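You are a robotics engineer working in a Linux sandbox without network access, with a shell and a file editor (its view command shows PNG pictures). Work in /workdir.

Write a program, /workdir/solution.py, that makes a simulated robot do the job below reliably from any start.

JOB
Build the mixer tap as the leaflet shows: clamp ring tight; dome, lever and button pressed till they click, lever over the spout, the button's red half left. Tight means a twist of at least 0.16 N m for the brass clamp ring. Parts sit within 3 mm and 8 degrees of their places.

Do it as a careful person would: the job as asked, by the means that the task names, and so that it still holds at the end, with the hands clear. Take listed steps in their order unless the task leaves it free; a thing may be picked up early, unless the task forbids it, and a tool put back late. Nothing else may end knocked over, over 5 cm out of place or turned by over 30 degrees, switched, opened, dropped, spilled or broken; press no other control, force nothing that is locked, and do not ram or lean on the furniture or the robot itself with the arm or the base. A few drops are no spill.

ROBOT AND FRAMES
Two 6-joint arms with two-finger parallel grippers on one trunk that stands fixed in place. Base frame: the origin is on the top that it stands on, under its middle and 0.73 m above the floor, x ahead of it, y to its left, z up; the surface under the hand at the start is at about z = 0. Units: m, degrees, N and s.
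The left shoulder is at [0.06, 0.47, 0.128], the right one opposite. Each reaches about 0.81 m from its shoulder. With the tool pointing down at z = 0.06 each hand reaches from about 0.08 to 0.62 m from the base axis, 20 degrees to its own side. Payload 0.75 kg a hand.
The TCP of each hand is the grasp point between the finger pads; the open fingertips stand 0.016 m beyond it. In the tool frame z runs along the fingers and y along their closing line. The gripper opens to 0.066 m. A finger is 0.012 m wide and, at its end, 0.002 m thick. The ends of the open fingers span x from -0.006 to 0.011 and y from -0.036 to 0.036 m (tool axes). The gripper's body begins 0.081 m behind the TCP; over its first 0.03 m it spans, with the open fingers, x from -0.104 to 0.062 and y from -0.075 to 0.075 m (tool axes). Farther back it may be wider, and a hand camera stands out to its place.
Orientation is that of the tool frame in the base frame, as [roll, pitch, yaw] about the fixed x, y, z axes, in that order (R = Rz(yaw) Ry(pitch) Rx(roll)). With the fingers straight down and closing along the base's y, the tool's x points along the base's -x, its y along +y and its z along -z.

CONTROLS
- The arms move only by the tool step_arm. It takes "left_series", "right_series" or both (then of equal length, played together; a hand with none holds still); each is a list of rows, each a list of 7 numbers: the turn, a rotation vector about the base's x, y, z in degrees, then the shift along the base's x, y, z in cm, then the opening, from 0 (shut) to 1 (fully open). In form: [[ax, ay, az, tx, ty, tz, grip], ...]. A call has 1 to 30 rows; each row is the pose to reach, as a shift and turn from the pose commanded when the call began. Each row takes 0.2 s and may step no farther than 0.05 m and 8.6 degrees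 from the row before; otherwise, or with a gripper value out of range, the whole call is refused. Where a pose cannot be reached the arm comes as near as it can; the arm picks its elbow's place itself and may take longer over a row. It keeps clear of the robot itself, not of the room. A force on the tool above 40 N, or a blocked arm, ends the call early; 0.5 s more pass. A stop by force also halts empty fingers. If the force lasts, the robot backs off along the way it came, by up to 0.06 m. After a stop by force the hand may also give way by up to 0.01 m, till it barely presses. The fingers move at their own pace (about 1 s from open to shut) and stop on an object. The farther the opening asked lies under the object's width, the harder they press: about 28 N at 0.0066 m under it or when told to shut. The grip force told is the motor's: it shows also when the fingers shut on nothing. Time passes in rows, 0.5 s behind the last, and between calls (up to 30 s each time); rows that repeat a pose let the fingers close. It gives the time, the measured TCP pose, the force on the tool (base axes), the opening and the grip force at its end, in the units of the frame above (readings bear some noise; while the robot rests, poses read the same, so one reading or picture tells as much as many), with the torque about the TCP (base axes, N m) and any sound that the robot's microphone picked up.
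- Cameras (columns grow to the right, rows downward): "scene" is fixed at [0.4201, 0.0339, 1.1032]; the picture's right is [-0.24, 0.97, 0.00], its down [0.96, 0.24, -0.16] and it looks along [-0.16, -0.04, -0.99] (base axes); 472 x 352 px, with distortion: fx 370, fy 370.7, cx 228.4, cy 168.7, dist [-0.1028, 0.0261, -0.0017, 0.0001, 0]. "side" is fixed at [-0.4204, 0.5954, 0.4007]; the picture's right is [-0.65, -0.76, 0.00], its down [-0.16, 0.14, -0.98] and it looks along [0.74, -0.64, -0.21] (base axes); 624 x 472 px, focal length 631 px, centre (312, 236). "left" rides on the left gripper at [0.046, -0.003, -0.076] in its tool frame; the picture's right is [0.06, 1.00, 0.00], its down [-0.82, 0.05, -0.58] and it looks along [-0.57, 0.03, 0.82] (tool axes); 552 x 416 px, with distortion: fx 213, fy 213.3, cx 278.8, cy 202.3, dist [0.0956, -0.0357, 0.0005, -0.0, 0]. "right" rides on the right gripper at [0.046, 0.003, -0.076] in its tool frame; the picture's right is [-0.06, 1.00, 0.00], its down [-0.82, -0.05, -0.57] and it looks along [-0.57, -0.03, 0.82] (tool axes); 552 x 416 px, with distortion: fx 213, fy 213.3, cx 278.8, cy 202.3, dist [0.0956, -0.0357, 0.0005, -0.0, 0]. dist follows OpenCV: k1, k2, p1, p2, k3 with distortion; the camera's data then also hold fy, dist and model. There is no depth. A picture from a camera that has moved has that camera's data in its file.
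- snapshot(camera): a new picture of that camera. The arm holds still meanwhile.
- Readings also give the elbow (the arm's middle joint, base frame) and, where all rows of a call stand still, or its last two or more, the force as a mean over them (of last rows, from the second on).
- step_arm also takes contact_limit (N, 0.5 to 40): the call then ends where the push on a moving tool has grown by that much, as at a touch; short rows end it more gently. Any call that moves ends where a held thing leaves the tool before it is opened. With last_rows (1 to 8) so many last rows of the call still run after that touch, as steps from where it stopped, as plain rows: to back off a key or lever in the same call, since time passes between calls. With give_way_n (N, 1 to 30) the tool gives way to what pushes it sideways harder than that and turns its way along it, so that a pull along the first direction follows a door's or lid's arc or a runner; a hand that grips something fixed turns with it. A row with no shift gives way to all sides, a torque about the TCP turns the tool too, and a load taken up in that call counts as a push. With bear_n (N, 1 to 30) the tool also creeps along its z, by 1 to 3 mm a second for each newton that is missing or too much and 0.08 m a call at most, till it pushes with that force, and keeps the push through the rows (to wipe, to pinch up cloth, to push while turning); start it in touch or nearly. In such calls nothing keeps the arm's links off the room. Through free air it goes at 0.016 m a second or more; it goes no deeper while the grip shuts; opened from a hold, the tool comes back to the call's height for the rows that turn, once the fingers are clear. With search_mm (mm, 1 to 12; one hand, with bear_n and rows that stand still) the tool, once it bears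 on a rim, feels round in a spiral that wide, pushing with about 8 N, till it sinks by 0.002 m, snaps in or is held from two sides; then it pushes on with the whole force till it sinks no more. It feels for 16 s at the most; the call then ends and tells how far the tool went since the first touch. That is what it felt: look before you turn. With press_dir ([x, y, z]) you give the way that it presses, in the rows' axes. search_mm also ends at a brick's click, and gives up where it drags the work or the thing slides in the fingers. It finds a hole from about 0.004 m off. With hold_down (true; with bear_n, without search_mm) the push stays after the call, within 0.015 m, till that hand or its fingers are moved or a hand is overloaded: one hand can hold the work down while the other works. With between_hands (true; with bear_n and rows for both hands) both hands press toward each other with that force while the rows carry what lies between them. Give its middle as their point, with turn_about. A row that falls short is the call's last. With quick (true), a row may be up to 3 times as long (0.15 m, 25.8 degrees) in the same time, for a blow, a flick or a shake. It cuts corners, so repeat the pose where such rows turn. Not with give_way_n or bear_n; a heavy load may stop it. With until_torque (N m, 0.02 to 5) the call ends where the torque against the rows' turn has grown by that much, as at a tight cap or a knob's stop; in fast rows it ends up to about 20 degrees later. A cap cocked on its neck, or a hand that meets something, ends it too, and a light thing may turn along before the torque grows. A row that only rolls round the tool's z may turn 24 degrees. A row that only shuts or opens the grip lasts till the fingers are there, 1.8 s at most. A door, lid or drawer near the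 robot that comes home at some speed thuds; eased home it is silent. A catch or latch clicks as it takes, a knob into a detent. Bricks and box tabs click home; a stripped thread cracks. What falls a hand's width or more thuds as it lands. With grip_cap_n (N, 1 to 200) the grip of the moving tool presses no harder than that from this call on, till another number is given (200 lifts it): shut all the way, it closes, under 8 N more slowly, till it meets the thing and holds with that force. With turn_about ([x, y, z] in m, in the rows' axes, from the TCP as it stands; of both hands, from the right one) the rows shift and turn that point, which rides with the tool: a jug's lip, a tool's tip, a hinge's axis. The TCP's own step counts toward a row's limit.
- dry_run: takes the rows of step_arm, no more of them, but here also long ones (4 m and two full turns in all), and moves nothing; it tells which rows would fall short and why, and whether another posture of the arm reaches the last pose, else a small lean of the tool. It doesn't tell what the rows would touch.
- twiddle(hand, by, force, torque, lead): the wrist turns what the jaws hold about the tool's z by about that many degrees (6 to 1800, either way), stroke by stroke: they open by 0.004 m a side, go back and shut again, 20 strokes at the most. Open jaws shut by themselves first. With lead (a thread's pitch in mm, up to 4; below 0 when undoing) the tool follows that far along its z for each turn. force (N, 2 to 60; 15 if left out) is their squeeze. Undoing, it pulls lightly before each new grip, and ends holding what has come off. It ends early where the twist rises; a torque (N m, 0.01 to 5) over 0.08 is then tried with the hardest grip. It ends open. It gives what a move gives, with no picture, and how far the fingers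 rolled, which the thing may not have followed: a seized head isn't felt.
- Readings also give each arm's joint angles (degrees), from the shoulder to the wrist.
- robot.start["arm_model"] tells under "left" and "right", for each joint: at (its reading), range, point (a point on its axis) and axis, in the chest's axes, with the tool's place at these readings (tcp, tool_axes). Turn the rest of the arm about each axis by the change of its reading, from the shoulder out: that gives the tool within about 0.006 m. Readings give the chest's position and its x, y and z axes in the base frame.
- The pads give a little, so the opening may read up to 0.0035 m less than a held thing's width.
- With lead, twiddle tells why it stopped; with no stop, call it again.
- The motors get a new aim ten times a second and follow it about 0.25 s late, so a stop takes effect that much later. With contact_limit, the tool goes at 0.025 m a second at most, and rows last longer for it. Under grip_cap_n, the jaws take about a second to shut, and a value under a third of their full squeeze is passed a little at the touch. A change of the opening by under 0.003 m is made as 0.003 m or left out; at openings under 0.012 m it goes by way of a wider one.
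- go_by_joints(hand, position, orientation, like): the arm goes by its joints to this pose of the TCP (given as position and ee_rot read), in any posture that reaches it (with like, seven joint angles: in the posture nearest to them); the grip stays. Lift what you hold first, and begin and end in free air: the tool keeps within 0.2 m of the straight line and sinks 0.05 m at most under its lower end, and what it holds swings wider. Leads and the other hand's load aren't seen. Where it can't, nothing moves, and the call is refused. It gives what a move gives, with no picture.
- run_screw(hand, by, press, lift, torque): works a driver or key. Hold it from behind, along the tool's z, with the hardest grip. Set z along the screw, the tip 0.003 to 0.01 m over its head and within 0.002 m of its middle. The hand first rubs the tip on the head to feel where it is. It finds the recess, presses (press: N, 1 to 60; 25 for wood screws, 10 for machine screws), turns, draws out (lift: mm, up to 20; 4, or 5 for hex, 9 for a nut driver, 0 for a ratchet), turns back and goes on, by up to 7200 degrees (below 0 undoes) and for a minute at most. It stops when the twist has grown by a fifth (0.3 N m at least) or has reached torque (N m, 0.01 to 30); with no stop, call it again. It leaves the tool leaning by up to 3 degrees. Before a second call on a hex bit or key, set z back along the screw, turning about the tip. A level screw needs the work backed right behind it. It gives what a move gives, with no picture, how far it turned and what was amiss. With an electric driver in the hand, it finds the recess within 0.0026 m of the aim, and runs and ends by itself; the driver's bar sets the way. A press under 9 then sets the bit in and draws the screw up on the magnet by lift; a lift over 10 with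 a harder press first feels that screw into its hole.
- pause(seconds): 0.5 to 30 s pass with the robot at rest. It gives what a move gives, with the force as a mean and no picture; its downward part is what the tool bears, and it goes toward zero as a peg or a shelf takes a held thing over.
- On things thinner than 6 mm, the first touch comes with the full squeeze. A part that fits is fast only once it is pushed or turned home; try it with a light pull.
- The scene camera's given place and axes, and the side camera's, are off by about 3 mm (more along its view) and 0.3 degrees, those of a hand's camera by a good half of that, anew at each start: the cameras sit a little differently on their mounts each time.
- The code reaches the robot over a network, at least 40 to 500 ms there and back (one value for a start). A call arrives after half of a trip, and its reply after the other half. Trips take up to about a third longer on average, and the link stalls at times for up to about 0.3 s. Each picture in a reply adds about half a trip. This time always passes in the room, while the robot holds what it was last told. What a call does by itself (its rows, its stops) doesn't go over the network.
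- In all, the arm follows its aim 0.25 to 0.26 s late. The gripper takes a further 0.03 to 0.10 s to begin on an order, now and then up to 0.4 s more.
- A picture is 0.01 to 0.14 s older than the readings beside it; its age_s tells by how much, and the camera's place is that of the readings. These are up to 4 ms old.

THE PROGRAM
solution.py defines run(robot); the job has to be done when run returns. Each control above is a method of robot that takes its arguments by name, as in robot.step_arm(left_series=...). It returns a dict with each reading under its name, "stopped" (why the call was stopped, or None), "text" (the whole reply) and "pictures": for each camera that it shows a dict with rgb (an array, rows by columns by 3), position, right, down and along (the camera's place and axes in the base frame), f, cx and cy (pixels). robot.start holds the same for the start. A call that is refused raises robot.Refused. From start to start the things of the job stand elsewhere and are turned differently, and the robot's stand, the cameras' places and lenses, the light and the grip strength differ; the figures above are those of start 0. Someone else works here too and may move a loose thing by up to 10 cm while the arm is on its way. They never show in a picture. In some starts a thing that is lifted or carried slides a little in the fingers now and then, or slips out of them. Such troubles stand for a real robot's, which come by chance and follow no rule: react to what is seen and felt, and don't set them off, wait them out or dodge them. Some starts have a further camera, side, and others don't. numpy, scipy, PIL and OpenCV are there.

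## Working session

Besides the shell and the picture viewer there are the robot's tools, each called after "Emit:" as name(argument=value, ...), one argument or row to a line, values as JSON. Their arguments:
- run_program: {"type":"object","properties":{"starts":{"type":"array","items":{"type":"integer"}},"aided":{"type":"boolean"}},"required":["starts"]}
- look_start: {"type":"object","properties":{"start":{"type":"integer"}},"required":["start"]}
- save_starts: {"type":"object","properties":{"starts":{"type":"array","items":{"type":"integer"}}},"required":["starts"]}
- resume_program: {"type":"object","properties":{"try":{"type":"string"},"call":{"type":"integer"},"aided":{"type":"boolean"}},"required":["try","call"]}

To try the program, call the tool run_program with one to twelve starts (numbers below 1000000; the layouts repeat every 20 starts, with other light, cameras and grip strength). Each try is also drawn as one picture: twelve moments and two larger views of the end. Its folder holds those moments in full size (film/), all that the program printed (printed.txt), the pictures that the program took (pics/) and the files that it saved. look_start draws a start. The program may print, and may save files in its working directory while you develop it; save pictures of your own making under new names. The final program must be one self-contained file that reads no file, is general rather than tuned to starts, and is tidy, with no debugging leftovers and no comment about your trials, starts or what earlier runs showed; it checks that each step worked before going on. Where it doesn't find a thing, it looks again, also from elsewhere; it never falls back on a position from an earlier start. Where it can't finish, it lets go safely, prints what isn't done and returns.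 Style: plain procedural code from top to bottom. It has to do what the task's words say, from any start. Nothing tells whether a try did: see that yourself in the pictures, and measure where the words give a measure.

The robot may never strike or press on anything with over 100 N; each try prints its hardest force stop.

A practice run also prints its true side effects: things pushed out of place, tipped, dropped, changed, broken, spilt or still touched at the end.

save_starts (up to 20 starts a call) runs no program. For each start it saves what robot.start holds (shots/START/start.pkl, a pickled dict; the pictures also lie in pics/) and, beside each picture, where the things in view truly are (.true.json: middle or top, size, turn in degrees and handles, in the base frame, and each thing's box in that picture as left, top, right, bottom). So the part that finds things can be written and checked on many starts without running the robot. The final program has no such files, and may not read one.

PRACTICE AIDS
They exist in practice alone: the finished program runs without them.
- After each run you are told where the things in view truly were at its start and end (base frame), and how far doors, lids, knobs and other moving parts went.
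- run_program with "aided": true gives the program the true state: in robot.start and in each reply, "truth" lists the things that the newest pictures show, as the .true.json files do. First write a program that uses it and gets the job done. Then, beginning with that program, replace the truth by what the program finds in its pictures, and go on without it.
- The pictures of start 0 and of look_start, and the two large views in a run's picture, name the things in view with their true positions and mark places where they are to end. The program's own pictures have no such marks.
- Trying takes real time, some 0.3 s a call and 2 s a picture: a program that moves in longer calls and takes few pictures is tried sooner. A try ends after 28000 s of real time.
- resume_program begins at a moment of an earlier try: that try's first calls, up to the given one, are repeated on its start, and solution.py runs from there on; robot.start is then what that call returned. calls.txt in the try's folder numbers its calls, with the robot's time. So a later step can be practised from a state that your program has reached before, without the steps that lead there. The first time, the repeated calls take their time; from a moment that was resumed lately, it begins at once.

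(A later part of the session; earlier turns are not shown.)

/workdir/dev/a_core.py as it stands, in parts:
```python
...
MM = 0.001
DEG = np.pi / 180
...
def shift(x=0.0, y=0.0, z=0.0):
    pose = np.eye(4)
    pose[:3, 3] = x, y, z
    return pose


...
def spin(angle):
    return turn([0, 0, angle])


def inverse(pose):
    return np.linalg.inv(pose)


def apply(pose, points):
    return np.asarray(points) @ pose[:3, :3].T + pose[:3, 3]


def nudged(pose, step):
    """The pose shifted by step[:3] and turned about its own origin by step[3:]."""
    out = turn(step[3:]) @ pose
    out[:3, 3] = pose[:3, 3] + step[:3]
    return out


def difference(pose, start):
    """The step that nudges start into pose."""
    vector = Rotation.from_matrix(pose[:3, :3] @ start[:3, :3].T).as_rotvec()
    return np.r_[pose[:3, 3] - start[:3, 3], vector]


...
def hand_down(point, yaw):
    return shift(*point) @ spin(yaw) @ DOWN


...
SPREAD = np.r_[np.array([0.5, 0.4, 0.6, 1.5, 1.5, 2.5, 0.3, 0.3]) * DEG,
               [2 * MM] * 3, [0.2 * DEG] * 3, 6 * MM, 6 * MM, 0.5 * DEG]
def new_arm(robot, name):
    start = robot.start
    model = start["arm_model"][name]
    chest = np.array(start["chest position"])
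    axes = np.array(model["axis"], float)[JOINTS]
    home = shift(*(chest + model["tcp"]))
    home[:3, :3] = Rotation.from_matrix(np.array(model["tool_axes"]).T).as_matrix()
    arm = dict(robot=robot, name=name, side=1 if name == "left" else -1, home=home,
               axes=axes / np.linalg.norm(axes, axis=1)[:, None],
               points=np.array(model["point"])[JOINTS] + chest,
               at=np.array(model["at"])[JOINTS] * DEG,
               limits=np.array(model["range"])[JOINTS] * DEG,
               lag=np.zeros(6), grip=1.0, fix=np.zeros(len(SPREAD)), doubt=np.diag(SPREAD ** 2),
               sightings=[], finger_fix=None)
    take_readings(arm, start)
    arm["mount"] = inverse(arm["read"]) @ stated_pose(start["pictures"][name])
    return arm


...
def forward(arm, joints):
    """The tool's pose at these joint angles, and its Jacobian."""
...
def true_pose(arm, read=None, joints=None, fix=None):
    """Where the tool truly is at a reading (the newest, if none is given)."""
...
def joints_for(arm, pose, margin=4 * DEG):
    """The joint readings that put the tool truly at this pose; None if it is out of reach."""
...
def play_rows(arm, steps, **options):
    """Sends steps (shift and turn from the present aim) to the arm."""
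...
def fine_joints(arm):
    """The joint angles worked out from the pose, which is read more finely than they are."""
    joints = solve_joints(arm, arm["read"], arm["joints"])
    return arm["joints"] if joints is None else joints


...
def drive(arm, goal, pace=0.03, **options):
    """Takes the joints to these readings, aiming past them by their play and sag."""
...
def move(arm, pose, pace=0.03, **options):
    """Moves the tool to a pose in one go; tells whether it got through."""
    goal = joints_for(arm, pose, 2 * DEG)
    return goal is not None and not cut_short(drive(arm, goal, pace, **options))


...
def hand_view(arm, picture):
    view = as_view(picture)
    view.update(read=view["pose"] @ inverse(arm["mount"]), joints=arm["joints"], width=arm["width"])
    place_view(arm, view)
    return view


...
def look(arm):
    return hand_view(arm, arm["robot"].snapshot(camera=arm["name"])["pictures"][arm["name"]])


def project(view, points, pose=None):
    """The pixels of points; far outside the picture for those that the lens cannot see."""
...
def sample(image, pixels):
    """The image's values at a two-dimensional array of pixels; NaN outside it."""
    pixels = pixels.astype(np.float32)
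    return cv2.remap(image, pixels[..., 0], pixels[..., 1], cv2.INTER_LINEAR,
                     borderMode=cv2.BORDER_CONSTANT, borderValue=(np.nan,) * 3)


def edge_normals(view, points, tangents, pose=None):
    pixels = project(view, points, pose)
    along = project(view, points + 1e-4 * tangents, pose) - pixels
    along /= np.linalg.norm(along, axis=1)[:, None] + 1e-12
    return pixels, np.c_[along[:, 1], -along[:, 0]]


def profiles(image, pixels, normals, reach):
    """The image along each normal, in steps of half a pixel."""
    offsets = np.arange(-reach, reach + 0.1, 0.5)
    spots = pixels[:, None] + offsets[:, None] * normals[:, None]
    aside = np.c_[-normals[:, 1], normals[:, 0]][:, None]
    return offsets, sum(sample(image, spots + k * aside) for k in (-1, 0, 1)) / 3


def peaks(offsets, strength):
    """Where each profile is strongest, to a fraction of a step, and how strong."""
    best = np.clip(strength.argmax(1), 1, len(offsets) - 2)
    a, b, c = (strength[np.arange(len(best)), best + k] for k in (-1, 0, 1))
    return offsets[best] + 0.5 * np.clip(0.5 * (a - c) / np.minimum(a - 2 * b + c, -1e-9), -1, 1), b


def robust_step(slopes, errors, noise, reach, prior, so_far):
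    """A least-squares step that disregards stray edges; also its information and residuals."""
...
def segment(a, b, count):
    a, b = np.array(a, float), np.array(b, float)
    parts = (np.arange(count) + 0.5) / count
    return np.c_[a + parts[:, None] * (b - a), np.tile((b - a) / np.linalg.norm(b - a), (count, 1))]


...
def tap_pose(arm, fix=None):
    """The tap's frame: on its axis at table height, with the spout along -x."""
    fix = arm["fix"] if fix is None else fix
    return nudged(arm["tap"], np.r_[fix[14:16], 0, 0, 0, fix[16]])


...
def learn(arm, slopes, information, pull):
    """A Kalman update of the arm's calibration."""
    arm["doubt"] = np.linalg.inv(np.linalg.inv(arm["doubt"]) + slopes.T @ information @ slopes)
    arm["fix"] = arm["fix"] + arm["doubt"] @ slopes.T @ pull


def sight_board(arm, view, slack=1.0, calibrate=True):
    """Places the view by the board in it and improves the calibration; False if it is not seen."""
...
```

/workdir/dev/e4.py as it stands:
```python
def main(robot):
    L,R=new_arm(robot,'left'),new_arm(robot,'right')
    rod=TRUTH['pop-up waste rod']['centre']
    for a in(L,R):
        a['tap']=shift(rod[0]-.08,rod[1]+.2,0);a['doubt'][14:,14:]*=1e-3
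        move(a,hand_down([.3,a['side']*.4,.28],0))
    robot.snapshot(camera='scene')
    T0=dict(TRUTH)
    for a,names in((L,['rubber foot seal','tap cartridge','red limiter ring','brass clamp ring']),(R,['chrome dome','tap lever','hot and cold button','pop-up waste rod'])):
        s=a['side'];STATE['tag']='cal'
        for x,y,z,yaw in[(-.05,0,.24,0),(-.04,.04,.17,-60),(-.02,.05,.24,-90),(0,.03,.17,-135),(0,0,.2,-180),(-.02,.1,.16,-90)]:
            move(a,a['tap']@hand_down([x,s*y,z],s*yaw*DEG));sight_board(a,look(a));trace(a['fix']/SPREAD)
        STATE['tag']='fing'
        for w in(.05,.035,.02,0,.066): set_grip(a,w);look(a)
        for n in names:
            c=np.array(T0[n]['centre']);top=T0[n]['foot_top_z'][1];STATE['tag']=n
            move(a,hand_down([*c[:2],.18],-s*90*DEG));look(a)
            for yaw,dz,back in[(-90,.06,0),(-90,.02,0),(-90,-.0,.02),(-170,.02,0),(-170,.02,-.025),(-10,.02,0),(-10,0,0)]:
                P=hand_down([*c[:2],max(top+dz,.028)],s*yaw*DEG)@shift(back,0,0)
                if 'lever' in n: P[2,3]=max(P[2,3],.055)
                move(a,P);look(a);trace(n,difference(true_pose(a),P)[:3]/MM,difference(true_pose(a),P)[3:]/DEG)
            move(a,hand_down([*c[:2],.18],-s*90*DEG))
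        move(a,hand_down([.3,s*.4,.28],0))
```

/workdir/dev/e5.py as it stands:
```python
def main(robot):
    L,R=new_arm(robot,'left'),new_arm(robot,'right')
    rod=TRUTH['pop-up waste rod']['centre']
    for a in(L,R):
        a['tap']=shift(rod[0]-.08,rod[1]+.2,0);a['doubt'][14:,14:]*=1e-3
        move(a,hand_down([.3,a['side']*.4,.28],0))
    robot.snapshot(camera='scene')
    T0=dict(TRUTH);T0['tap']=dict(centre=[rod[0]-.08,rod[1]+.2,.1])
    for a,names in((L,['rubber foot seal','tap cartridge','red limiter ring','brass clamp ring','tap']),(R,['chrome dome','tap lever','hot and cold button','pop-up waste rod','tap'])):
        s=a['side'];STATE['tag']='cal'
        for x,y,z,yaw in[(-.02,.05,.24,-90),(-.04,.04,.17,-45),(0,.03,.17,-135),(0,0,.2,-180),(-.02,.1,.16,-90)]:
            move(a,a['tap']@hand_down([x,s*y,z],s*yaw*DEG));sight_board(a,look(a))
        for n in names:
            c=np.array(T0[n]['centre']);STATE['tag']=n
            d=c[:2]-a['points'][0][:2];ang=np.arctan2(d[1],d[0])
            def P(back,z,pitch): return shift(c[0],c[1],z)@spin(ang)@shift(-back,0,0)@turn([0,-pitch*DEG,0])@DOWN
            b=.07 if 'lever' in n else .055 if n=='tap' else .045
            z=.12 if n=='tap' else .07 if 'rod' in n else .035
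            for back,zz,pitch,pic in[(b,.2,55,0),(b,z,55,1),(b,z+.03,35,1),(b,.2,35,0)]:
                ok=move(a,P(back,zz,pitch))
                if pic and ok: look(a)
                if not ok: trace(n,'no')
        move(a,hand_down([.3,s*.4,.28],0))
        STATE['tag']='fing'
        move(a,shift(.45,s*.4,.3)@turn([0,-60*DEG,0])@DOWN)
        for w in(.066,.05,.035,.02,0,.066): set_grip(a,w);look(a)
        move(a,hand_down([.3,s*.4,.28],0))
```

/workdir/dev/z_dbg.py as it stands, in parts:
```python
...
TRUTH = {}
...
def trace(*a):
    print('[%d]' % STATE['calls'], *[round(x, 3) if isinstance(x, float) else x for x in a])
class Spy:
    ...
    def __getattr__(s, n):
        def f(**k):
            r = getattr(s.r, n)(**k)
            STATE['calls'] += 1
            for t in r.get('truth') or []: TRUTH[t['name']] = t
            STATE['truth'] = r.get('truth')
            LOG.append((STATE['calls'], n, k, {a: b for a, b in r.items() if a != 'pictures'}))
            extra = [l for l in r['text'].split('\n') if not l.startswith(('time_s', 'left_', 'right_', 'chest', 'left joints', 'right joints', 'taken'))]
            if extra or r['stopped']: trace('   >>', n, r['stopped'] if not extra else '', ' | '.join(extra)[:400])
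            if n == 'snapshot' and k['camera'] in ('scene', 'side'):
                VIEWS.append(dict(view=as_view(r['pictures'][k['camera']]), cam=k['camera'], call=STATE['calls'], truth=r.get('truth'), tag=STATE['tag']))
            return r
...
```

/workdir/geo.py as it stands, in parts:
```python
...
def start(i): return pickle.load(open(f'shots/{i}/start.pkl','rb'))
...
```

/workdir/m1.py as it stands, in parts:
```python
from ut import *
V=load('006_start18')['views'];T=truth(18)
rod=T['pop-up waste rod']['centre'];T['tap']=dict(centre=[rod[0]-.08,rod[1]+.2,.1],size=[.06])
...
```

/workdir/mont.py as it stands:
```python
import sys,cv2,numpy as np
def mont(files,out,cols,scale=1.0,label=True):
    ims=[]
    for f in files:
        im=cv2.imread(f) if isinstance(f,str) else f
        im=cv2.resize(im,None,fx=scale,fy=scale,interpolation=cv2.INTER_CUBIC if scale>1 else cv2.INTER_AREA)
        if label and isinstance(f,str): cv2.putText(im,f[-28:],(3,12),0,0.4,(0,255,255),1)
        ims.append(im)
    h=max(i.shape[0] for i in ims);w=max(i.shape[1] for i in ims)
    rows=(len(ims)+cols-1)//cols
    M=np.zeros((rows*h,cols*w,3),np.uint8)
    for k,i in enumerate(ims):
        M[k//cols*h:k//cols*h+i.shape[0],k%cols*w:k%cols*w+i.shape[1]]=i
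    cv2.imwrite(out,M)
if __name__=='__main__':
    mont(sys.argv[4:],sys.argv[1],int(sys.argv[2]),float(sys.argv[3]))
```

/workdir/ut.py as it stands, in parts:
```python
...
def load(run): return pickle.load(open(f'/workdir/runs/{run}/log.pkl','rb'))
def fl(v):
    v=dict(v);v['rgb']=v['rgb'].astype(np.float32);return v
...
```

View /workdir/v/a.png

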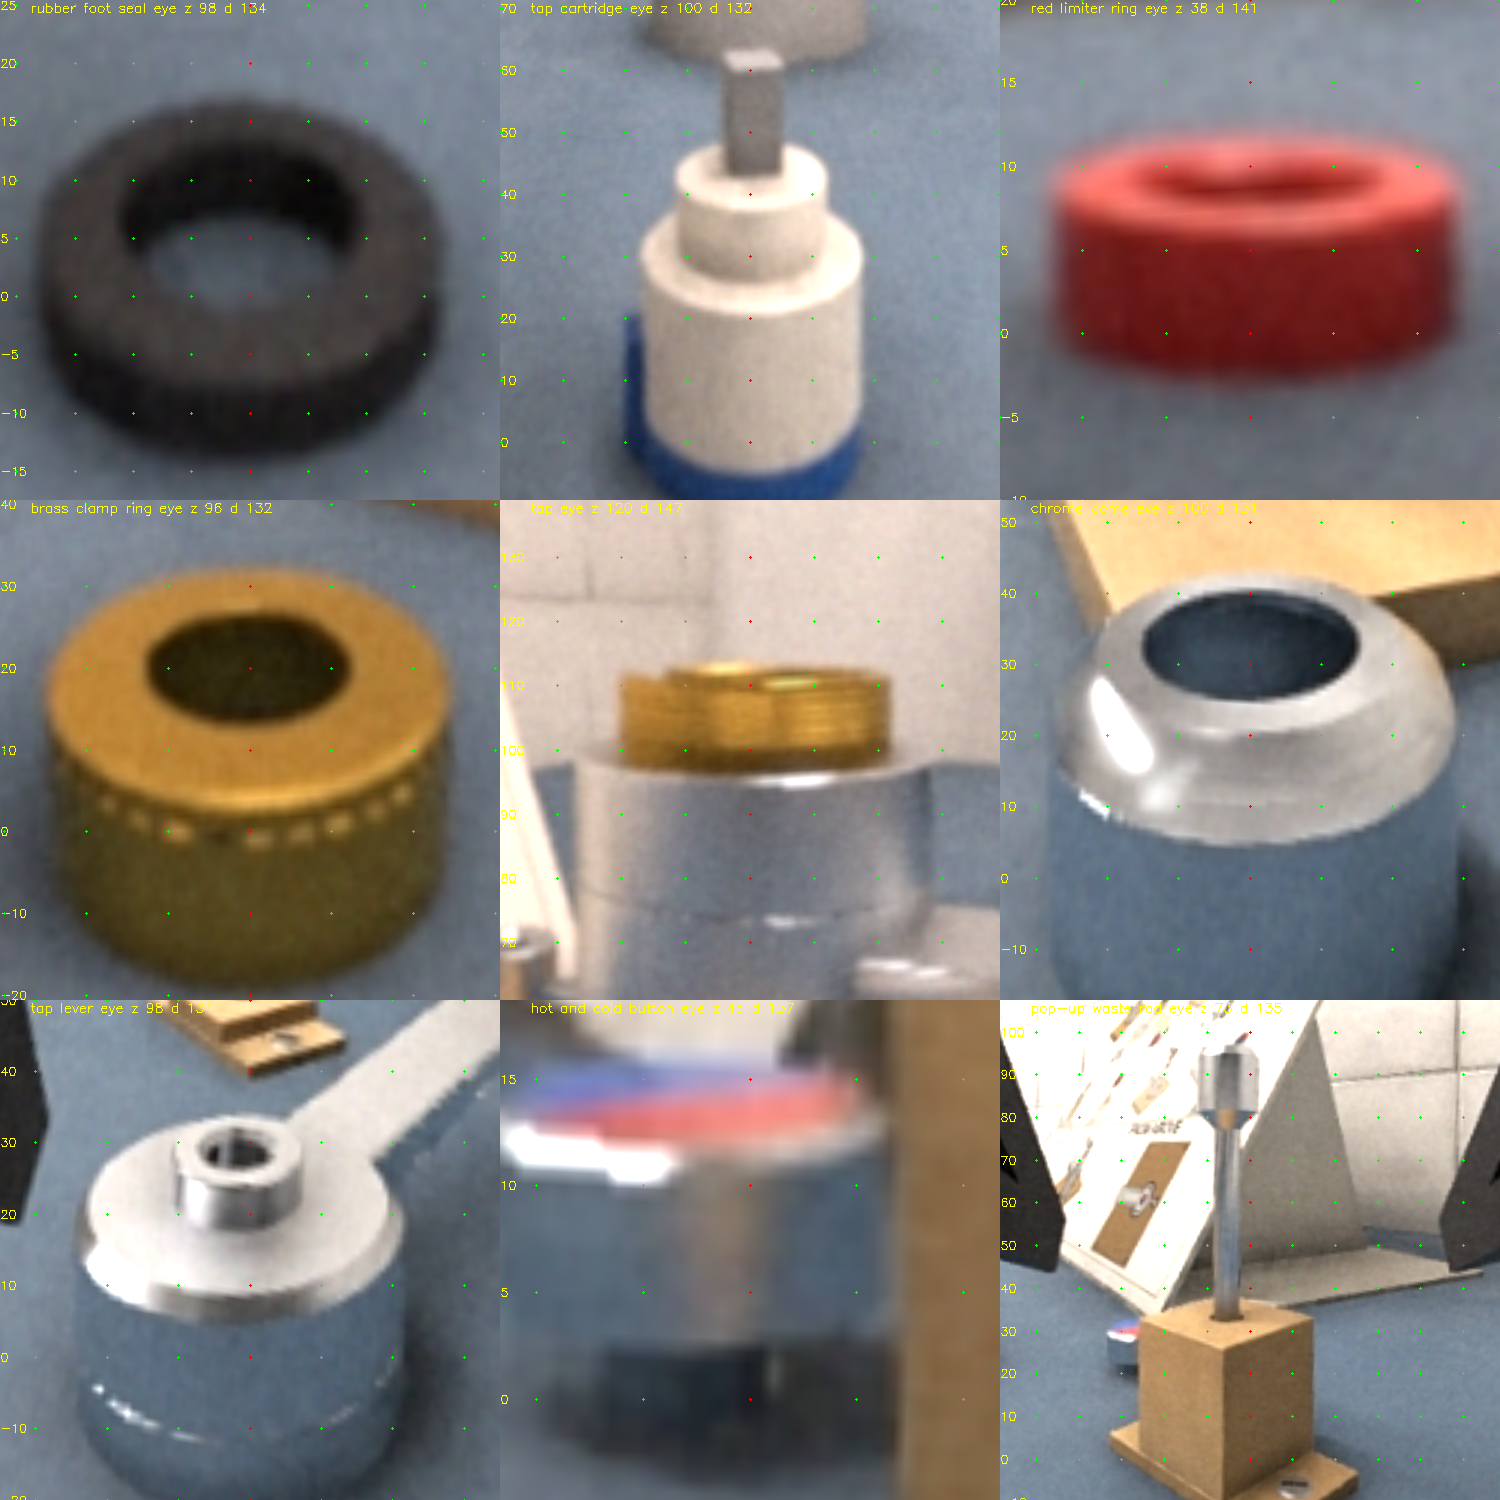

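```bash
cd /workdir; sed -i "s/'taken'))/'taken', 'stops so far'))/" dev/z_dbg.py; cat > dev/b_model.py <<'E'


# ---------------------------------------------------------------- the parts' shapes

def shape(profile, circles, walls=(), boxes=(), lines=()):
    """A part in its own frame (on its axis, at its foot), from sizes in mm.

    profile: the (radius, height) outline that is spun round the axis; circles: the (radius, height)
    of its sharp edges; walls: the (radius, foot, top) of cylinders whose outline shows;
    boxes: (low corner, high corner) of square pieces; lines: straight edges."""
    solid = np.zeros((560, 140), np.uint8)
    cv2.fillPoly(solid, [np.rint(np.array(profile) * 4).astype(np.int32)], 1)
    edges = []
    for radius, height in circles:
        angles = np.linspace(0, 2 * np.pi, int(16 + 2.2 * radius), endpoint=False)
        cos, sin, zero = np.cos(angles), np.sin(angles), 0 * angles
        edges.append(np.c_[radius * cos, radius * sin, height + zero, -sin, cos, zero])
    lines = list(lines)
    for (x0, y0, z0), (x1, y1, z1) in boxes:
        corners = [(x0, y0), (x1, y0), (x1, y1), (x0, y1)]
        for a, b in zip(corners, corners[1:] + corners[:1]):
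            lines += [((*a, z1), (*b, z1)), ((*a, z0), (*a, z1))]
    edges += [segment(a, b, 4 + int(np.linalg.norm(np.subtract(a, b)) / 3)) for a, b in lines]
    return dict(solid=cv2.erode(solid, np.ones((3, 3), np.uint8)).astype(bool),
                edges=np.vstack(edges) * np.r_[[MM] * 3, [1] * 3],
                walls=np.array(walls) * MM, boxes=np.array(boxes) * MM,
                radius=max(r for r, _ in profile) * MM, height=max(z for _, z in profile) * MM)


def hidden_by(model, eye, points):
    """Which points the part hides from eye; all in the part's frame."""
    ways = eye - points
    ways /= np.linalg.norm(ways, axis=1)[:, None]
    probes = points[:, None] + np.geomspace(0.8 * MM, 0.09, 36)[:, None] * ways[:, None]
    rows = np.rint(probes[..., 2] * 4000).astype(int)
    columns = np.rint(np.hypot(probes[..., 0], probes[..., 1]) * 4000).astype(int)
    inside = (rows > 0) & model["solid"][np.clip(rows, 0, 559), np.minimum(columns, 139)]
    for low, high in model["boxes"]:
        inside |= np.all((probes > low + 0.1 * MM) & (probes < high - 0.1 * MM), axis=-1)
    return inside.any(1)


def visible_edges(model, eye):
    edges = [model["edges"]]
    for radius, foot, top in model["walls"]:
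        if np.hypot(*eye[:2]) > 1.2 * radius:
            for sign in (-1, 1):
                angle = np.arctan2(eye[1], eye[0]) + sign * np.arccos(radius / np.hypot(*eye[:2]))
                x, y = radius * np.cos(angle), radius * np.sin(angle)
                edges.append(segment((x, y, foot), (x, y, top), 2 + int((top - foot) / (3 * MM))))
    edges = np.vstack(edges)
    return edges[~hidden_by(model, eye, edges[:, :3])]


def edge_strength(view, pixels, normals, reach):
    offsets, colour = profiles(view["rgb"], pixels, normals, reach + 2)
    slope = ndimage.gaussian_filter1d(colour, 1.5, 1, order=1)
    strength = np.linalg.norm(slope, axis=2) / np.sqrt((colour.mean(2) + 20) / 100)
    return offsets[4:-4], np.nan_to_num(strength[:, 4:-4]), np.isfinite(strength[:, len(offsets) // 2])
E
cat > dims.py <<'E'
from ut import *
from scipy.optimize import least_squares
SPEC={
'rubber foot seal':([(10,0),(16.5,0),(16.5,8),(10,8)],[(16.5,8),(10,8),(16.5,0),(10,0)],[]),
'tap cartridge':([(0,0),(17.5,0),(17.5,31),(12,31),(12,43),(0,43)],[(17.5,31),(12,43),(17.5,8),(17.5,0),(12,31)],[((-4.5,-4.5,43),(4.5,4.5,62))]),
'red limiter ring':([(7,0),(11.5,0),(11.5,9),(7,9)],[(11.5,9),(7,9),(11.5,0),(7,0)],[]),
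'brass clamp ring':([(21,0),(23.5,0),(23.5,20),(12.3,20),(12.3,17),(21,17)],[(12.3,20),(23.5,19.5),(23.5,0)],[]),
'chrome dome':([(25,0),(27,0),(27,22),(23.5,30),(19,35),(14.5,35),(14.5,33),(25,22)],[(14.5,35),(20,35),(27,22),(27,0)],[]),
'tap lever':([(0,0),(22,0),(22,19),(20.5,22),(8,22),(8,30),(4.4,30),(4.4,24),(0,24)],[(8,30),(4.4,30),(22,19),(20.5,22),(8,22)],[]),
'hot and cold button':([(0,0),(4,0),(4,5),(9,5),(9,14),(0,14)],[(8,14),(9,13),(9,5)],[]),
'pop-up waste rod':([(0,0),(3,0),(3,74),(7,77),(7,90),(0,90)],[(7,89),(5.5,90),(7,77)],[]),
'cal':([(0,18),(27.5,18),(27.5,100),(21,100),(21,112),(18.5,112),(18.5,78),(0,78)],[(27.5,100),(21,112),(18.5,112),(21,100),(18.5,78),(29,20)],[])}
ims=[]
for n,(prof,circ,boxes) in SPEC.items():
    M=shape(prof,circ,boxes=boxes);W=[]
    for run,st in(('005_start17',17),('006_start18',18)):
        for v in load(run)['views']:
            if v['tag']!=n and not (n=='cal' and v['tag']=='tap'): continue
            w=fl(v['view'])
            if n=='cal':
                a=v['arm'];sight_board(a,w);P=tap_pose(a)
            else:
                t=[t for t in v['truth'] if t['name']==n]
                if not t: continue
                t=t[0];P=shift(*t['centre'][:2],t['foot_top_z'][0])@spin(t['yaw']*DEG)@shift(0,.031*('lever' in n)-.0015*('cartr' in n),0)
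            if np.linalg.norm(P[:3,3]-w['pose'][:3,3])>(.3 if n=='cal' else .22): continue
            if n!='cal':
              for reach in (8,3,2):
                E=visible_edges(M,apply(inverse(P),w['pose'][:3,3]));X=apply(P,E[:,:3])
                px,nn=edge_normals(w,X,E[:,3:]@P[:3,:3].T);o,s,ok=edge_strength(w,px,nn,reach)
                los=P[:3,3]-w['pose'][:3,3];A=np.eye(3)[:2] if abs(los[2])/np.linalg.norm(los)>.7 else np.linalg.svd(los[None])[2][1:]
                J=np.stack([((project(w,X+d*1e-5)-px)*nn).sum(1)/1e-5 for d in A],1)
                if reach==8:
                    G=np.stack(np.meshgrid(*[np.arange(-4,4.1,.25)*MM]*2),-1).reshape(-1,2)
                    k=np.clip(np.rint((G@J.T-o[0])*2),0,len(o)-1).astype(int);x=G[np.sqrt(s)[np.arange(len(X)),k].sum(1).argmax()]
                else:
                    e,hh=peaks(o,s);g=hh>2;x=robust_step(J[g],e[g],.5,reach,np.eye(2),np.zeros(2))[0]
                P=shift(*(x@A))@P
            W.append((w,P))
    print(n,len(W))
    row=[]
    for r0,z0 in circ:
        rs=r0+np.arange(-2,2.01,.1);zs=z0+np.arange(-3,3.01,.2);S=np.zeros((len(zs),len(rs)));N=0
        a=np.linspace(0,2*np.pi,60,endpoint=False);U=np.c_[np.cos(a),np.sin(a),0*a];Tn=np.c_[-np.sin(a),np.cos(a),0*a]
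        for w,P in W:
            vis=~hidden_by(M,apply(inverse(P),w['pose'][:3,3]),(U*r0+[0,0,z0])*MM)
            if vis.sum()<3: continue
            _,nn=edge_normals(w,apply(P,(U*r0+[0,0,z0])[vis]*MM),Tn[vis]@P[:3,:3].T)
            X=(U[vis][None,None]*rs[None,:,None,None]+zs[:,None,None,None]*np.array([0,0,1]))*MM
            px=project(w,apply(P,X)).reshape(-1,vis.sum(),2)
            g=np.nan_to_num(np.linalg.norm(sample(w['rgb'],px+.6*nn)-sample(w['rgb'],px-.6*nn),axis=2))
            S+=np.sqrt(g).sum(1).reshape(S.shape);N+=vis.sum()
        S=ndimage.gaussian_filter(S/N,.7);i,j=np.unravel_index(S.argmax(),S.shape)
        print('   ',(r0,z0),'-> r %.1f z %.1f'%(rs[j],zs[i]),'at z0 r %.1f'%rs[S[15].argmax()],'peak %.0f base %.0f'%(S.max()**2,np.median(S)**2))
E
python3 dims.py
```

```text
rubber foot seal 8
    (16.5, 8) -> r 17.2 z 7.2 at z0 r 16.9 peak 16 base 7
    (10, 8) -> r 10.3 z 8.2 at z0 r 10.3 peak 14 base 7
    (16.5, 0) -> r 17.6 z 2.0 at z0 r 17.1 peak 22 base 9
    (10, 0) -> r 10.4 z 0.8 at z0 r 10.8 peak 17 base 8
tap cartridge 8
    (17.5, 31) -> r 17.6 z 31.2 at z0 r 17.6 peak 61 base 15
    (12, 43) -> r 12.2 z 43.2 at z0 r 12.2 peak 30 base 12
    (17.5, 8) -> r 17.5 z 8.4 at z0 r 17.4 peak 60 base 14
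    (17.5, 0) -> r 16.8 z 3.0 at z0 r 16.6 peak 33 base 18
    (12, 31) -> r 12.0 z 31.8 at z0 r 11.8 peak 20 base 9
red limiter ring 9
    (11.5, 9) -> r 12.1 z 9.4 at z0 r 12.1 peak 28 base 14
    (7, 9) -> r 6.9 z 8.8 at z0 r 6.9 peak 36 base 17
    (11.5, 0) -> r 11.6 z 0.2 at z0 r 11.5 peak 23 base 12
    (7, 0) -> r 7.2 z 1.4 at z0 r 8.1 peak 16 base 12
brass clamp ring 7
    (12.3, 20) -> r 12.5 z 20.0 at z0 r 12.5 peak 52 base 13
    (23.5, 19.5) -> r 24.0 z 19.3 at z0 r 24.0 peak 31 base 12
    (23.5, 0) -> r 23.8 z 0.2 at z0 r 23.8 peak 13 base 8
chrome dome 8
    (14.5, 35) -> r 14.7 z 35.0 at z0 r 14.7 peak 63 base 15
    (20, 35) -> r 20.8 z 35.2 at z0 r 20.8 peak 37 base 11
    (27, 22) -> r 25.0 z 24.4 at z0 r 25.5 peak 11 base 9
    (27, 0) -> r 26.9 z -1.8 at z0 r 27.2 peak 8 base 4
tap lever 8
    (8, 30) -> r 6.0 z 28.2 at z0 r 8.9 peak 29 base 10
    (4.4, 30) -> r 5.6 z 28.6 at z0 r 5.3 peak 37 base 19
    (22, 19) -> r 20.5 z 22.0 at z0 r 22.2 peak 36 base 14
    (20.5, 22) -> r 20.5 z 22.2 at z0 r 20.5 peak 36 base 12
    (8, 22) -> r 8.3 z 25.0 at z0 r 8.3 peak 29 base 17
hot and cold button 9
    (8, 14) -> r 9.0 z 12.6 at z0 r 7.9 peak 39 base 18
    (9, 13) -> r 9.1 z 12.8 at z0 r 9.1 peak 53 base 29
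    (9, 5) -> r 7.3 z 8.0 at z0 r 7.0 peak 27 base 10
pop-up waste rod 8
    (7, 89) -> r 7.3 z 89.2 at z0 r 7.3 peak 24 base 13
    (5.5, 90) -> r 5.6 z 91.0 at z0 r 5.8 peak 22 base 11
    (7, 77) -> r 7.0 z 76.8 at z0 r 7.1 peak 19 base 9
cal 20
    (27.5, 100) -> r 27.4 z 99.2 at z0 r 27.6 peak 30 base 18
    (21, 112) -> r 19.2 z 112.4 at z0 r 19.1 peak 44 base 28
    (18.5, 112) -> r 18.5 z 110.6 at z0 r 19.1 peak 47 base 30
    (21, 100) -> r 20.8 z 99.4 at z0 r 20.9 peak 24 base 17
    (18.5, 78) -> r 17.9 z 76.4 at z0 r 16.8 peak 12 base 10
    (29, 20) -> r 29.9 z 20.2 at z0 r 29.9 peak 28 base 22
```

```bash
cd /workdir; python3 -c "
from ut import *
V=[v for v in load('006_start18')['views'] if v['tag']=='fing' and v['cam']=='right']
ims=[]
for k in (0,3):
    v=V[k]['view'];print(v['width'])
    im=cv2.resize((255*(v['rgb'][...,::-1]/255.)**.55).astype(np.uint8),None,fx=2,fy=2,interpolation=cv2.INTER_CUBIC)
    for x in range(0,552,25):
        for y in range(150,416,25): cv2.circle(im,(2*x,2*y),1,(0,255,0),-1)
        cv2.putText(im,str(x),(2*x-8,290),0,.35,(0,0,255))
    for y in range(150,416,25): cv2.putText(im,str(y),(0,2*y),0,.35,(0,0,255))
    ims.append(im[275:])
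mont(ims,'v/a.png',1)
print([v['view']['width'] for v in V])
"
```

```text
0.066
0.02
[0.066, 0.05, 0.035, 0.02, 0.0, 0.066]
```

View /workdir/v/a.png

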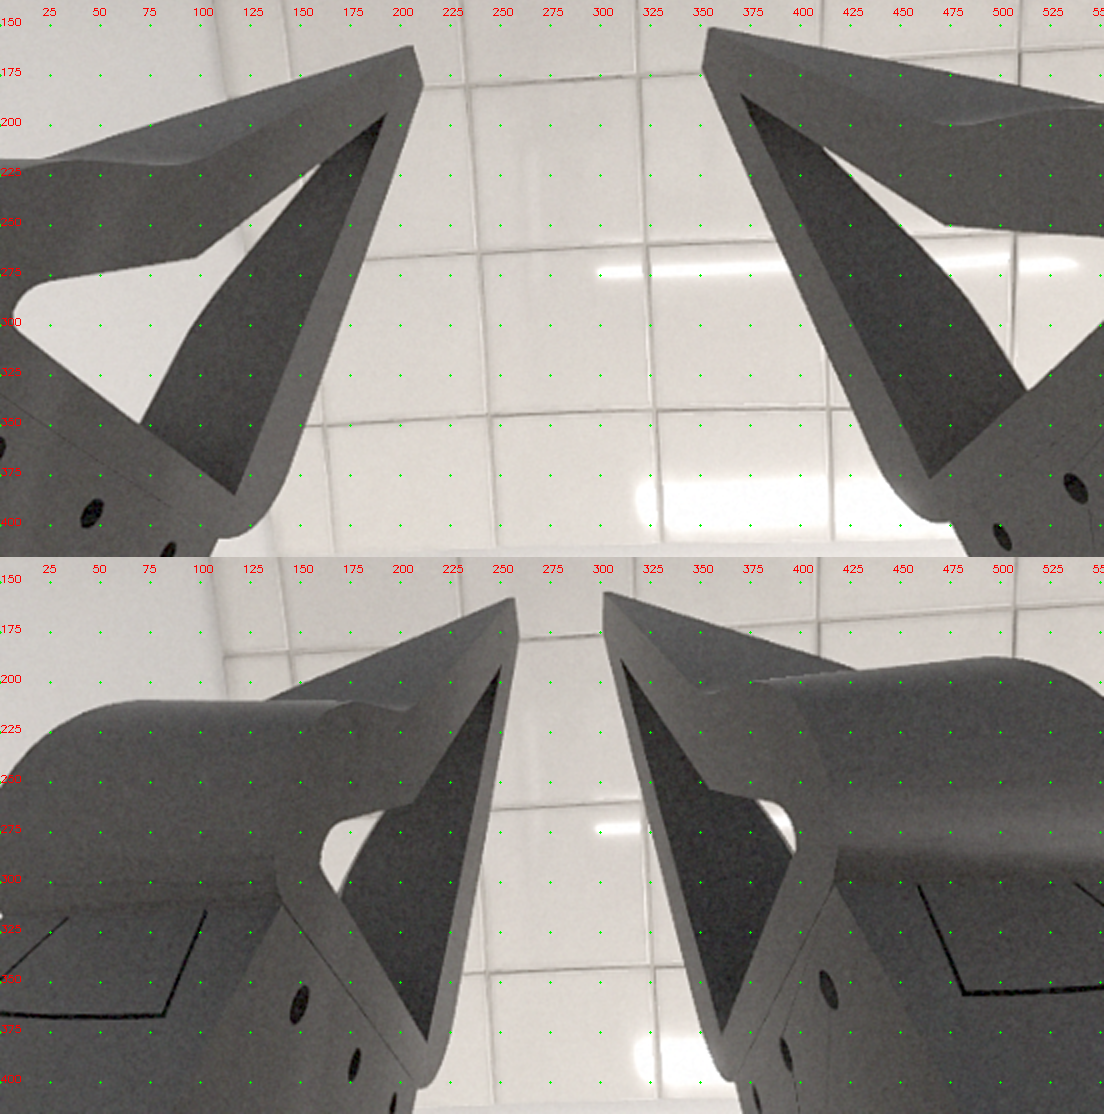

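```bash
cd /workdir; cat > fing.py <<'E'
from ut import *
from scipy.optimize import least_squares
import types
G=[]
for st in range(20):
    s=pickle.load(open(f'shots/{st}/start.pkl','rb'))
    for h in('left','right'):
        a=new_arm(types.SimpleNamespace(start=s),h);W=[hand_view(a,s['pictures'][h])];k=None
        if st in(17,18):
            X=[v for v in load({17:'005_start17',18:'006_start18'}[st])['views'] if v['tag']=='fing' and v['cam']==h and v['view']['width']>.01]
            W+=[fl(v['view']) for v in X];k=X[0]['arm']['fix'][8:14]
        G.append(dict(mount=a['mount'],W=W,k=k,x=np.zeros(6),h=h))
F=np.array([[16,14,-20],[6,0,16],[-6,0,16],[-19,0,-35.]])
def edges(F,w):
    E=[]
    for s in(1,-1):
        P=(F*MM+[0,w/2,0])*[1,s,1]
        for (a,b),n in zip(zip(P,P[1:]),(14,7,14)):
            e=segment(a,b,n);e[:,3:]*=s;E.append(e[1:-1])
    return np.vstack(E)
def meas(v,pose,F,reach):
    E=edges(F,v['width']);px,n=edge_normals(v,E[:,:3],E[:,3:],pose)
    o,c=profiles(v['rgb'].mean(2),px,n,reach+3);g=np.nan_to_num(ndimage.gaussian_filter1d(c,1.5,1,order=1))*SG
    g=g*(np.roll(c,5*SG,1)<50)*(np.abs(o)<=reach)
    e,h=peaks(o,g);return px+n*e[:,None],n,h>1.5
for SG in(1,-1): print(SG,meas(G[36]['W'][1],G[36]['mount'],F,20)[2].sum())
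SG=max((1,-1),key=lambda s:(globals().__setitem__('SG',s),meas(G[36]['W'][1],G[36]['mount'],F,20)[2].sum())[1])
sd=np.r_[[1.5*MM]*3,[.15*DEG]*3]
for reach in(25,10,4,3):
    for g in G: g['m']=[meas(v,nudged(g['mount'],g['x']*sd),F,reach) for v in g['W']]
    def un(z):
        f=F.copy();f[0,:2]=z[:2];f[1]=z[2:5];f[2]=z[5:8];f[3,:2]=z[8:10];return f
    def rg(g,f,x): return np.concatenate([((project(v,edges(f,v['width'])[:,:3],nudged(g['mount'],x*sd))-m[0])*m[1]).sum(1)[m[2]] for v,m in zip(g['W'],g['m'])]+[x*.25])
    def res(z): return np.concatenate([rg(g,un(z),z[10+6*i:16+6*i]) for i,g in enumerate(G)])
    z=np.r_[F[0,:2],F[1],F[2],F[3,:2],np.concatenate([g['x'] for g in G])]
    for it in range(6):
        r=res(z);J=np.zeros((len(r),len(z)));o=0
        for j in range(10): J[:,j]=(res(z+1e-3*np.eye(len(z))[j])-r)/1e-3
        for i,g in enumerate(G):
            x=z[10+6*i:16+6*i];r0=rg(g,un(z),x)
            for j in range(6): J[o:o+len(r0),10+6*i+j]=(rg(g,un(z),x+1e-3*np.eye(6)[j])-r0)/1e-3
            o+=len(r0)
        w=1/(1+(r/(reach/6))**2);z=z-np.linalg.solve(J.T@(J*w[:,None]),J.T@(w*r))
    F=un(z)
    for i,g in enumerate(G): g['x']=z[10+6*i:16+6*i]
    print(reach,F.ravel(),np.median(np.abs(res(z))))
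for h in('left','right'):
    X=np.array([g['x']*sd/np.r_[[MM]*3,[DEG]*3] for g in G if g['h']==h]);print(h,X.mean(0),X.std(0))
for g in G:
    if g['k'] is not None: print(g['x']*sd/np.r_[[MM]*3,[DEG]*3],g['k']/np.r_[[MM]*3,[DEG]*3])
E
python3 fing.py
```

```text
1 3
-1 58
25 [ 16.76  18.04 -20.     8.73   0.24  19.59  -2.75   1.03  15.35 -21.91   6.1  -35.  ] 0.20545758752631926
10 [ 16.45  17.56 -20.     9.23   0.43  17.02  -0.14  -0.11  17.12 -19.52   5.4  -35.  ] 0.09687093178100156
4 [ 16.46  17.61 -20.     9.4    0.32  16.65  -0.47  -0.09  15.7  -19.13   5.19 -35.  ] 0.0769291592968727
3 [ 16.47  17.61 -20.     9.43   0.3   16.58  -0.49  -0.08  15.56 -19.09   5.18 -35.  ] 0.07214893418801316
left [ 0.19 -0.49 -0.2  -0.1   0.02 -0.15] [1.69 1.01 1.51 0.15 0.09 0.13]
right [-0.09 -0.62 -0.04  0.15 -0.03  0.14] [1.4  1.09 1.98 0.13 0.12 0.12]
[-0.35 -0.27  0.33 -0.12 -0.07  0.04] [-1.81  0.03 -1.53 -0.01  0.04 -0.02]
[ 1.85  0.37 -1.68 -0.09 -0.05  0.26] [ 0.95  0.74 -1.91 -0.   -0.17  0.02]
[ 3.39  0.9  -0.46 -0.1  -0.02 -0.17] [ 2.43  1.85 -0.83  0.21  0.04 -0.01]
[ 0.39 -0.91  0.81  0.15  0.09  0.33] [ 0.24 -1.53 -1.52 -0.06 -0.03  0.02]
```

```bash
cd /workdir; cat >> dev/a_core.py <<'E'


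# The outline of the shut finger on the tool's +y side, as its camera sees it.
FINGER = np.array([[15.6, 17.6, -20], [8.5, 0.3, 16.6], [-1.4, -0.1, 15.6], [-20, 5.2, -35]]) * MM
FINGERTIP = 0.016   # beyond the TCP


def finger_corners(width):
    return [(FINGER + [0, width / 2, 0]) * [1, side, 1] for side in (1, -1)]


def sight_fingers(arm, view):
    """Calibrates the camera's place on the hand by the fingers' outline."""
    one, other = finger_corners(view["width"])
    edges = np.vstack([segment(a, b, count)[1:-1] for corners in (one, other[::-1])
                       for a, b, count in zip(corners, corners[1:], (14, 7, 14))])
    guess = pose = nudged(arm["mount"], arm["fix"][8:14])
    prior = np.linalg.inv(arm["doubt"][8:14, 8:14])
    for reach in (25, 10, 4, 3):
        pixels, normals = edge_normals(view, edges[:, :3], edges[:, 3:], pose)
        slopes = np.stack([((project(view, edges[:, :3], nudged(pose, step)) - pixels) * normals).sum(1) / 1e-6
                           for step in 1e-6 * np.eye(6)], 1)
        offsets, light = profiles(view["rgb"].mean(2), pixels, normals, reach + 3)
        strength = -np.nan_to_num(ndimage.gaussian_filter1d(light, 1.5, 1, order=1))
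        errors, height = peaks(offsets, strength * (np.roll(light, -5, 1) < 50) * (np.abs(offsets) <= reach))
        seen = height > 1.5
        step, information, left = robust_step(slopes[seen], errors[seen], 0.7, reach, prior, difference(pose, guess))
        pose = nudged(pose, step)
    trace("fingers", (np.abs(left) < 0.7).sum(), difference(pose, guess) / np.r_[[MM] * 3, [DEG] * 3])
    if (np.abs(left) < 0.7).sum() < 35:
        return False
    learn(arm, np.eye(len(SPREAD))[8:14], information, (information + prior) @ difference(pose, guess))
    return True


def behind_fingers(view, pixels):
    """Which pixels of a hand's picture the fingers cover."""
    covered = np.zeros(pixels.shape[:-1], bool)
    for side, corners in zip((1, -1), finger_corners(view["width"])):
        outline = project(view, apply(view["tool"], corners))
        inside = np.ones_like(covered)
        for a, b in zip(outline, outline[1:]):
            inward = side * np.array([b[1] - a[1], a[0] - b[0]]) / np.linalg.norm(b - a)
            inside &= (pixels - a) @ inward > -2.5
        covered |= inside
    return covered
E
cat > dev/e6.py <<'E'
def main(robot):
    L,R=new_arm(robot,'left'),new_arm(robot,'right')
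    rod=TRUTH['pop-up waste rod']['centre'];rng=np.random.default_rng(0)
    for a in(L,R):
        a['tap']=shift(rod[0]-.08,rod[1]+.2,0)
        move(a,hand_down([.3,a['side']*.4,.28],0));sight_fingers(a,look(a))
    for a in(L,R):
        s=a['side']
        for k in range(9):
            P=a['tap']@hand_down([*rng.uniform(-.01,.01,2),.17],-s*90*DEG)
            move(a,shift(-.02,s*.03,.05)@P);move(a,P);out=[]
            goal=joints_for(a,P)
            for it in range(7):
                e=difference(P,true_pose(a));out.append(e[:3]/MM)
                q=fine_joints(a);J=forward(a,q)[1]
                if k%3==0:
                    d=np.zeros(6);d[3:5]=np.linalg.solve(J[:2,3:5],e[:2]);d[np.abs(d)<.08*DEG]=0
                    drive(a,q+d)
                elif k%3==1:
                    d=np.zeros(6);d[3:5]=np.linalg.solve(J[:2,3:5],e[:2]);d[np.abs(d)<.08*DEG]=0
                    b=(d!=0)*1.5*DEG
                    play_rows(a,[J@(d-b)]*2+[J@d]*2)
                else:
                    d=np.linalg.solve(J,e);b=np.array([.8,2.4,1.5,-1.2,-2,1])*DEG
                    play_rows(a,[J@(d-b)]*3+[J@d]*2)
            o=np.array(out);print('ABC'[k%3],np.hypot(o[:,0],o[:,1]).round(1),o[:,2].round(1))
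        move(a,hand_down([.3,s*.4,.28],0))
E
cat dev/[ab]_*.py dev/z_dbg.py dev/e6.py > solution.py
```

```text
(no output)
```

Emit:
run_program(
  starts=[1,2],
  aided=true,
)

```text
start 1: the program crashed; ended at 135 s after 94 calls; force stops 0; side effects: none; picture: runs/007_start1/film.png
truly, at the start (base frame, m): rubber foot seal middle [0.534, 0.051, 0.004], turned 113.0 degrees; tap cartridge middle [0.348, 0.382, 0.031], turned 97.0 degrees; red limiter ring middle [0.075, 0.178, 0.005], turned 116.0 degrees; pop-up waste rod middle [0.465, -0.15, 0.049], turned -90.0 degrees; brass clamp ring middle [0.298, 0.276, 0.01], turned -21.0 degrees; chrome dome middle [0.318, -0.115, 0.018], turned 9.0 degrees; tap lever middle [0.466, -0.287, 0.015], turned 71.0 degrees; hot and cold button middle [0.473, -0.094, 0.007], turned -167.0 degrees; mixer tap leaflet middle [0.68, 0.062, 0.133], turned -92.0 degrees
truly, at the end (base frame, m): rubber foot seal middle [0.534, 0.051, 0.004], turned 113.0 degrees; tap cartridge middle [0.348, 0.382, 0.031], turned 97.0 degrees; red limiter ring middle [0.075, 0.178, 0.005], turned 116.0 degrees; pop-up waste rod middle [0.465, -0.15, 0.049], turned -90.0 degrees; brass clamp ring middle [0.298, 0.276, 0.01], turned -21.0 degrees; chrome dome middle [0.318, -0.115, 0.018], turned 9.0 degrees; tap lever middle [0.466, -0.287, 0.015], turned 71.0 degrees; hot and cold button middle [0.473, -0.094, 0.007], turned -167.0 degrees
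[2] fingers 58 [-1.91 -0.41 -0.72  0.06 -0.03 -0.17]
[4] fingers 58 [ 0.59  0.72 -2.9   0.06 -0.12  0.06]
A [2.2 2.  1.5 1.  0.3 1.2 0.8] [-0.4  4.5  4.9 -0.3 -0.3 -0.6 -0.5]
B [2.4 2.5 0.9 0.5 2.4 1.8 1.3] [-6.1 -5.8 -5.3 -1.6  0.7  0.5  0.9]
C [2.7 4.2 0.3 2.1 2.  1.8 2.1] [-5.3 -3.2  0.4 -0.1  0.4 -4.2  1.4]
A [3.4 1.4 0.9 0.9 0.9 0.7 0.7] [-2.1 -1.7 -1.6 -1.6 -1.6 -1.4 -0.9]
B [3.4 3.4 2.4 0.8 1.6 0.7 2. ] [-2.7 -2.2 -2.5 -3.  -1.9 -3.3 -3.3]
C [2.4 5.1 1.1 2.  1.1 1.4 0.7] [-2.7 -4.9  2.4  3.   1.  -3.7 10.9]
A [1.1 1.5 1.  0.7 0.5 0.5 0.5] [-3.7 -4.3 -3.7 -3.  -3.  -3.  -3. ]
B [2.1 5.3 0.6 0.9 1.2 0.6 1.3] [-3.4 -3.2 -3.2 -4.6 -1.1  0.7  2.1]
C [2.  3.9 0.8 0.9 1.2 1.5 0.3] [-4.6 -4.7  0.6  3.1 -4.7  2.1  2.1]
[88]    >> step_arm  right hand out of reach, approached as far as the arm can: row 13 (row 13: the arm is stretched; short by 0.007 m and 6.0 degrees)
[90]    >> step_arm  right hand out of reach, approached as far as the arm can: row 5 (row 5: the arm is stretched; short by 0.002 m and 8.0 degrees)
[91]    >> step_arm  right hand out of reach, approached as far as the arm can: row 7 (row 7: the arm is stretched; short by 0.012 m and 8.0 degrees)
[92]    >> step_arm  right hand out of reach, approached as far as the arm can: row 1 (row 1: the arm is stretched; short by 0.006 m and 8.0 degrees)
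[93]    >> step_arm  right hand out of reach, approached as far as the arm can: row 1 (row 1: the arm is stretched; short by 0.006 m and 8.0 degrees)
A [453.1 298.4 390.1 438.7 441.5 493.7 492.6] [-111.8 -391.2 -411.8 -709.8 -706.4 -628.2 -628.2]
Traceback (most recent call last):
  File "solution.py", line 580, in run
    try: main(Spy(robot))
         ~~~~^^^^^^^^^^^^
  File "solution.py", line 603, in main
    play_rows(a,[J@(d-b)]*2+[J@d]*2)
    ~~~~~~~~~^^^^^^^^^^^^^^^^^^^^^^^
  File "solution.py", line 179, in play_rows
    reply = arm["robot"].step_arm(**{arm["name"] + "_series": rows}, **options)
  File "solution.py", line 559, in f
    r = getattr(s.r, n)(**k)
Refused: row 1 steps farther than a row can; nothing moved

start 2: the program ran to its end; ended at 250 s after 168 calls; force stops 0; side effects: none; picture: runs/007_start2/film.png
truly, at the start (base frame, m): rubber foot seal middle [0.091, 0.124, 0.004], turned 138.0 degrees; tap cartridge middle [0.286, 0.096, 0.031], turned -111.0 degrees; red limiter ring middle [0.223, 0.219, 0.005], turned 48.0 degrees; pop-up waste rod middle [0.265, -0.2, 0.049], turned -90.0 degrees; brass clamp ring middle [0.273, 0.329, 0.01], turned -174.0 degrees; chrome dome middle [0.084, -0.167, 0.018], turned 89.0 degrees; tap lever middle [0.228, -0.351, 0.015], turned -117.0 degrees; hot and cold button middle [0.252, -0.274, 0.007], turned 72.0 degrees; mixer tap leaflet middle [0.463, 0.075, 0.133], turned -99.0 degrees
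truly, at the end (base frame, m): rubber foot seal middle [0.091, 0.124, 0.004], turned 138.0 degrees; tap cartridge middle [0.286, 0.096, 0.031], turned -111.0 degrees; red limiter ring middle [0.223, 0.219, 0.005], turned 48.0 degrees; pop-up waste rod middle [0.265, -0.2, 0.049], turned -90.0 degrees; brass clamp ring middle [0.273, 0.329, 0.01], turned -174.0 degrees; chrome dome middle [0.084, -0.167, 0.018], turned 89.0 degrees; tap lever middle [0.228, -0.351, 0.015], turned -117.0 degrees; hot and cold button middle [0.252, -0.274, 0.007], turned 72.0 degrees; mixer tap leaflet middle [0.463, 0.075, 0.133], turned -99.0 degrees
[2] fingers 56 [ 1.08  1.93 -1.95 -0.04 -0.07 -0.05]
[4] fingers 58 [-0.96 -0.56  0.89  0.08 -0.06  0.01]
A [2.4 1.2 0.2 0.2 0.2 0.2 0.2] [-0.8 -1.  -0.9 -0.9 -0.9 -0.9 -0.9]
B [3.6 3.7 0.8 1.6 0.3 0.3 1.1] [-2.1 -2.  -3.3 -3.4 -3.5 -3.5 -2.8]
C [5.3 4.1 1.9 1.1 2.1 2.3 1.2] [-2.4 -6.4 -0.5 -1.3  3.8 -2.6 -1.4]
A [2.7 0.8 0.9 1.2 0.9 0.9 1.3] [-2.8 -2.8 -2.8 -2.3 -2.2 -2.2 -2.3]
B [3.2 4.2 1.2 0.3 0.1 0.1 0.1] [-2.6 -1.9 -2.3 -2.1 -2.1 -2.1 -2.1]
C [3.6 3.2 1.3 0.  1.1 0.4 0.2] [-4.  -5.2  1.3 -2.5  0.6 -0.2 -0.4]
A [3.5 1.  1.1 0.8 0.4 0.4 0.4] [-2.2 -2.2 -2.2 -2.  -2.  -2.  -2. ]
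B [1.6 4.4 1.4 0.7 1.3 1.2 2. ] [-2.  -1.9 -1.9 -1.1 -0.8 -1.  -0.8]
C [3.3 4.2 1.  0.6 1.4 1.6 2.9] [-1.9 -5.5 -1.1  0.4 -1.2  2.2 -0.5]
A [0.2 0.2 0.2 0.2 0.2 0.2 0.2] [-1.9 -2.  -2.  -2.  -2.  -2.  -2. ]
B [0.9 3.3 0.6 0.1 0.1 0.1 0.1] [-2.4 -2.4 -2.4 -2.1 -2.1 -2.1 -2.1]
C [2.2 4.2 1.4 0.3 0.4 0.7 1.1] [-4.3 -4.4  0.  -0.6 -0.7  0.8  0.8]
A [3.  1.8 1.3 0.4 0.5 0.5 0.4] [-3.8 -3.8 -3.7 -3.8 -3.6 -3.6 -3.6]
B [3.4 4.5 0.8 0.3 1.7 1.4 1.1] [-4.  -3.6 -3.8 -2.9 -2.3 -2.3 -2.3]
C [0.6 3.2 2.5 0.5 1.5 0.7 1.1] [-3.8 -4.7  2.3 -1.4  0.9  0.  -0.8]
A [2.8 1.6 1.  0.9 0.8 1.1 0.7] [-3.3 -3.5 -3.8 -3.8 -3.8 -3.7 -3.7]
B [2.  3.2 1.7 1.2 0.8 0.8 1.2] [-4.4 -3.7 -4.8 -4.5 -4.6 -2.5 -2.4]
C [1.7 3.6 0.4 1.8 0.9 2.  0.7] [-3.3 -2.4 -1.  -0.6 -0.3  0.7  1. ]
```

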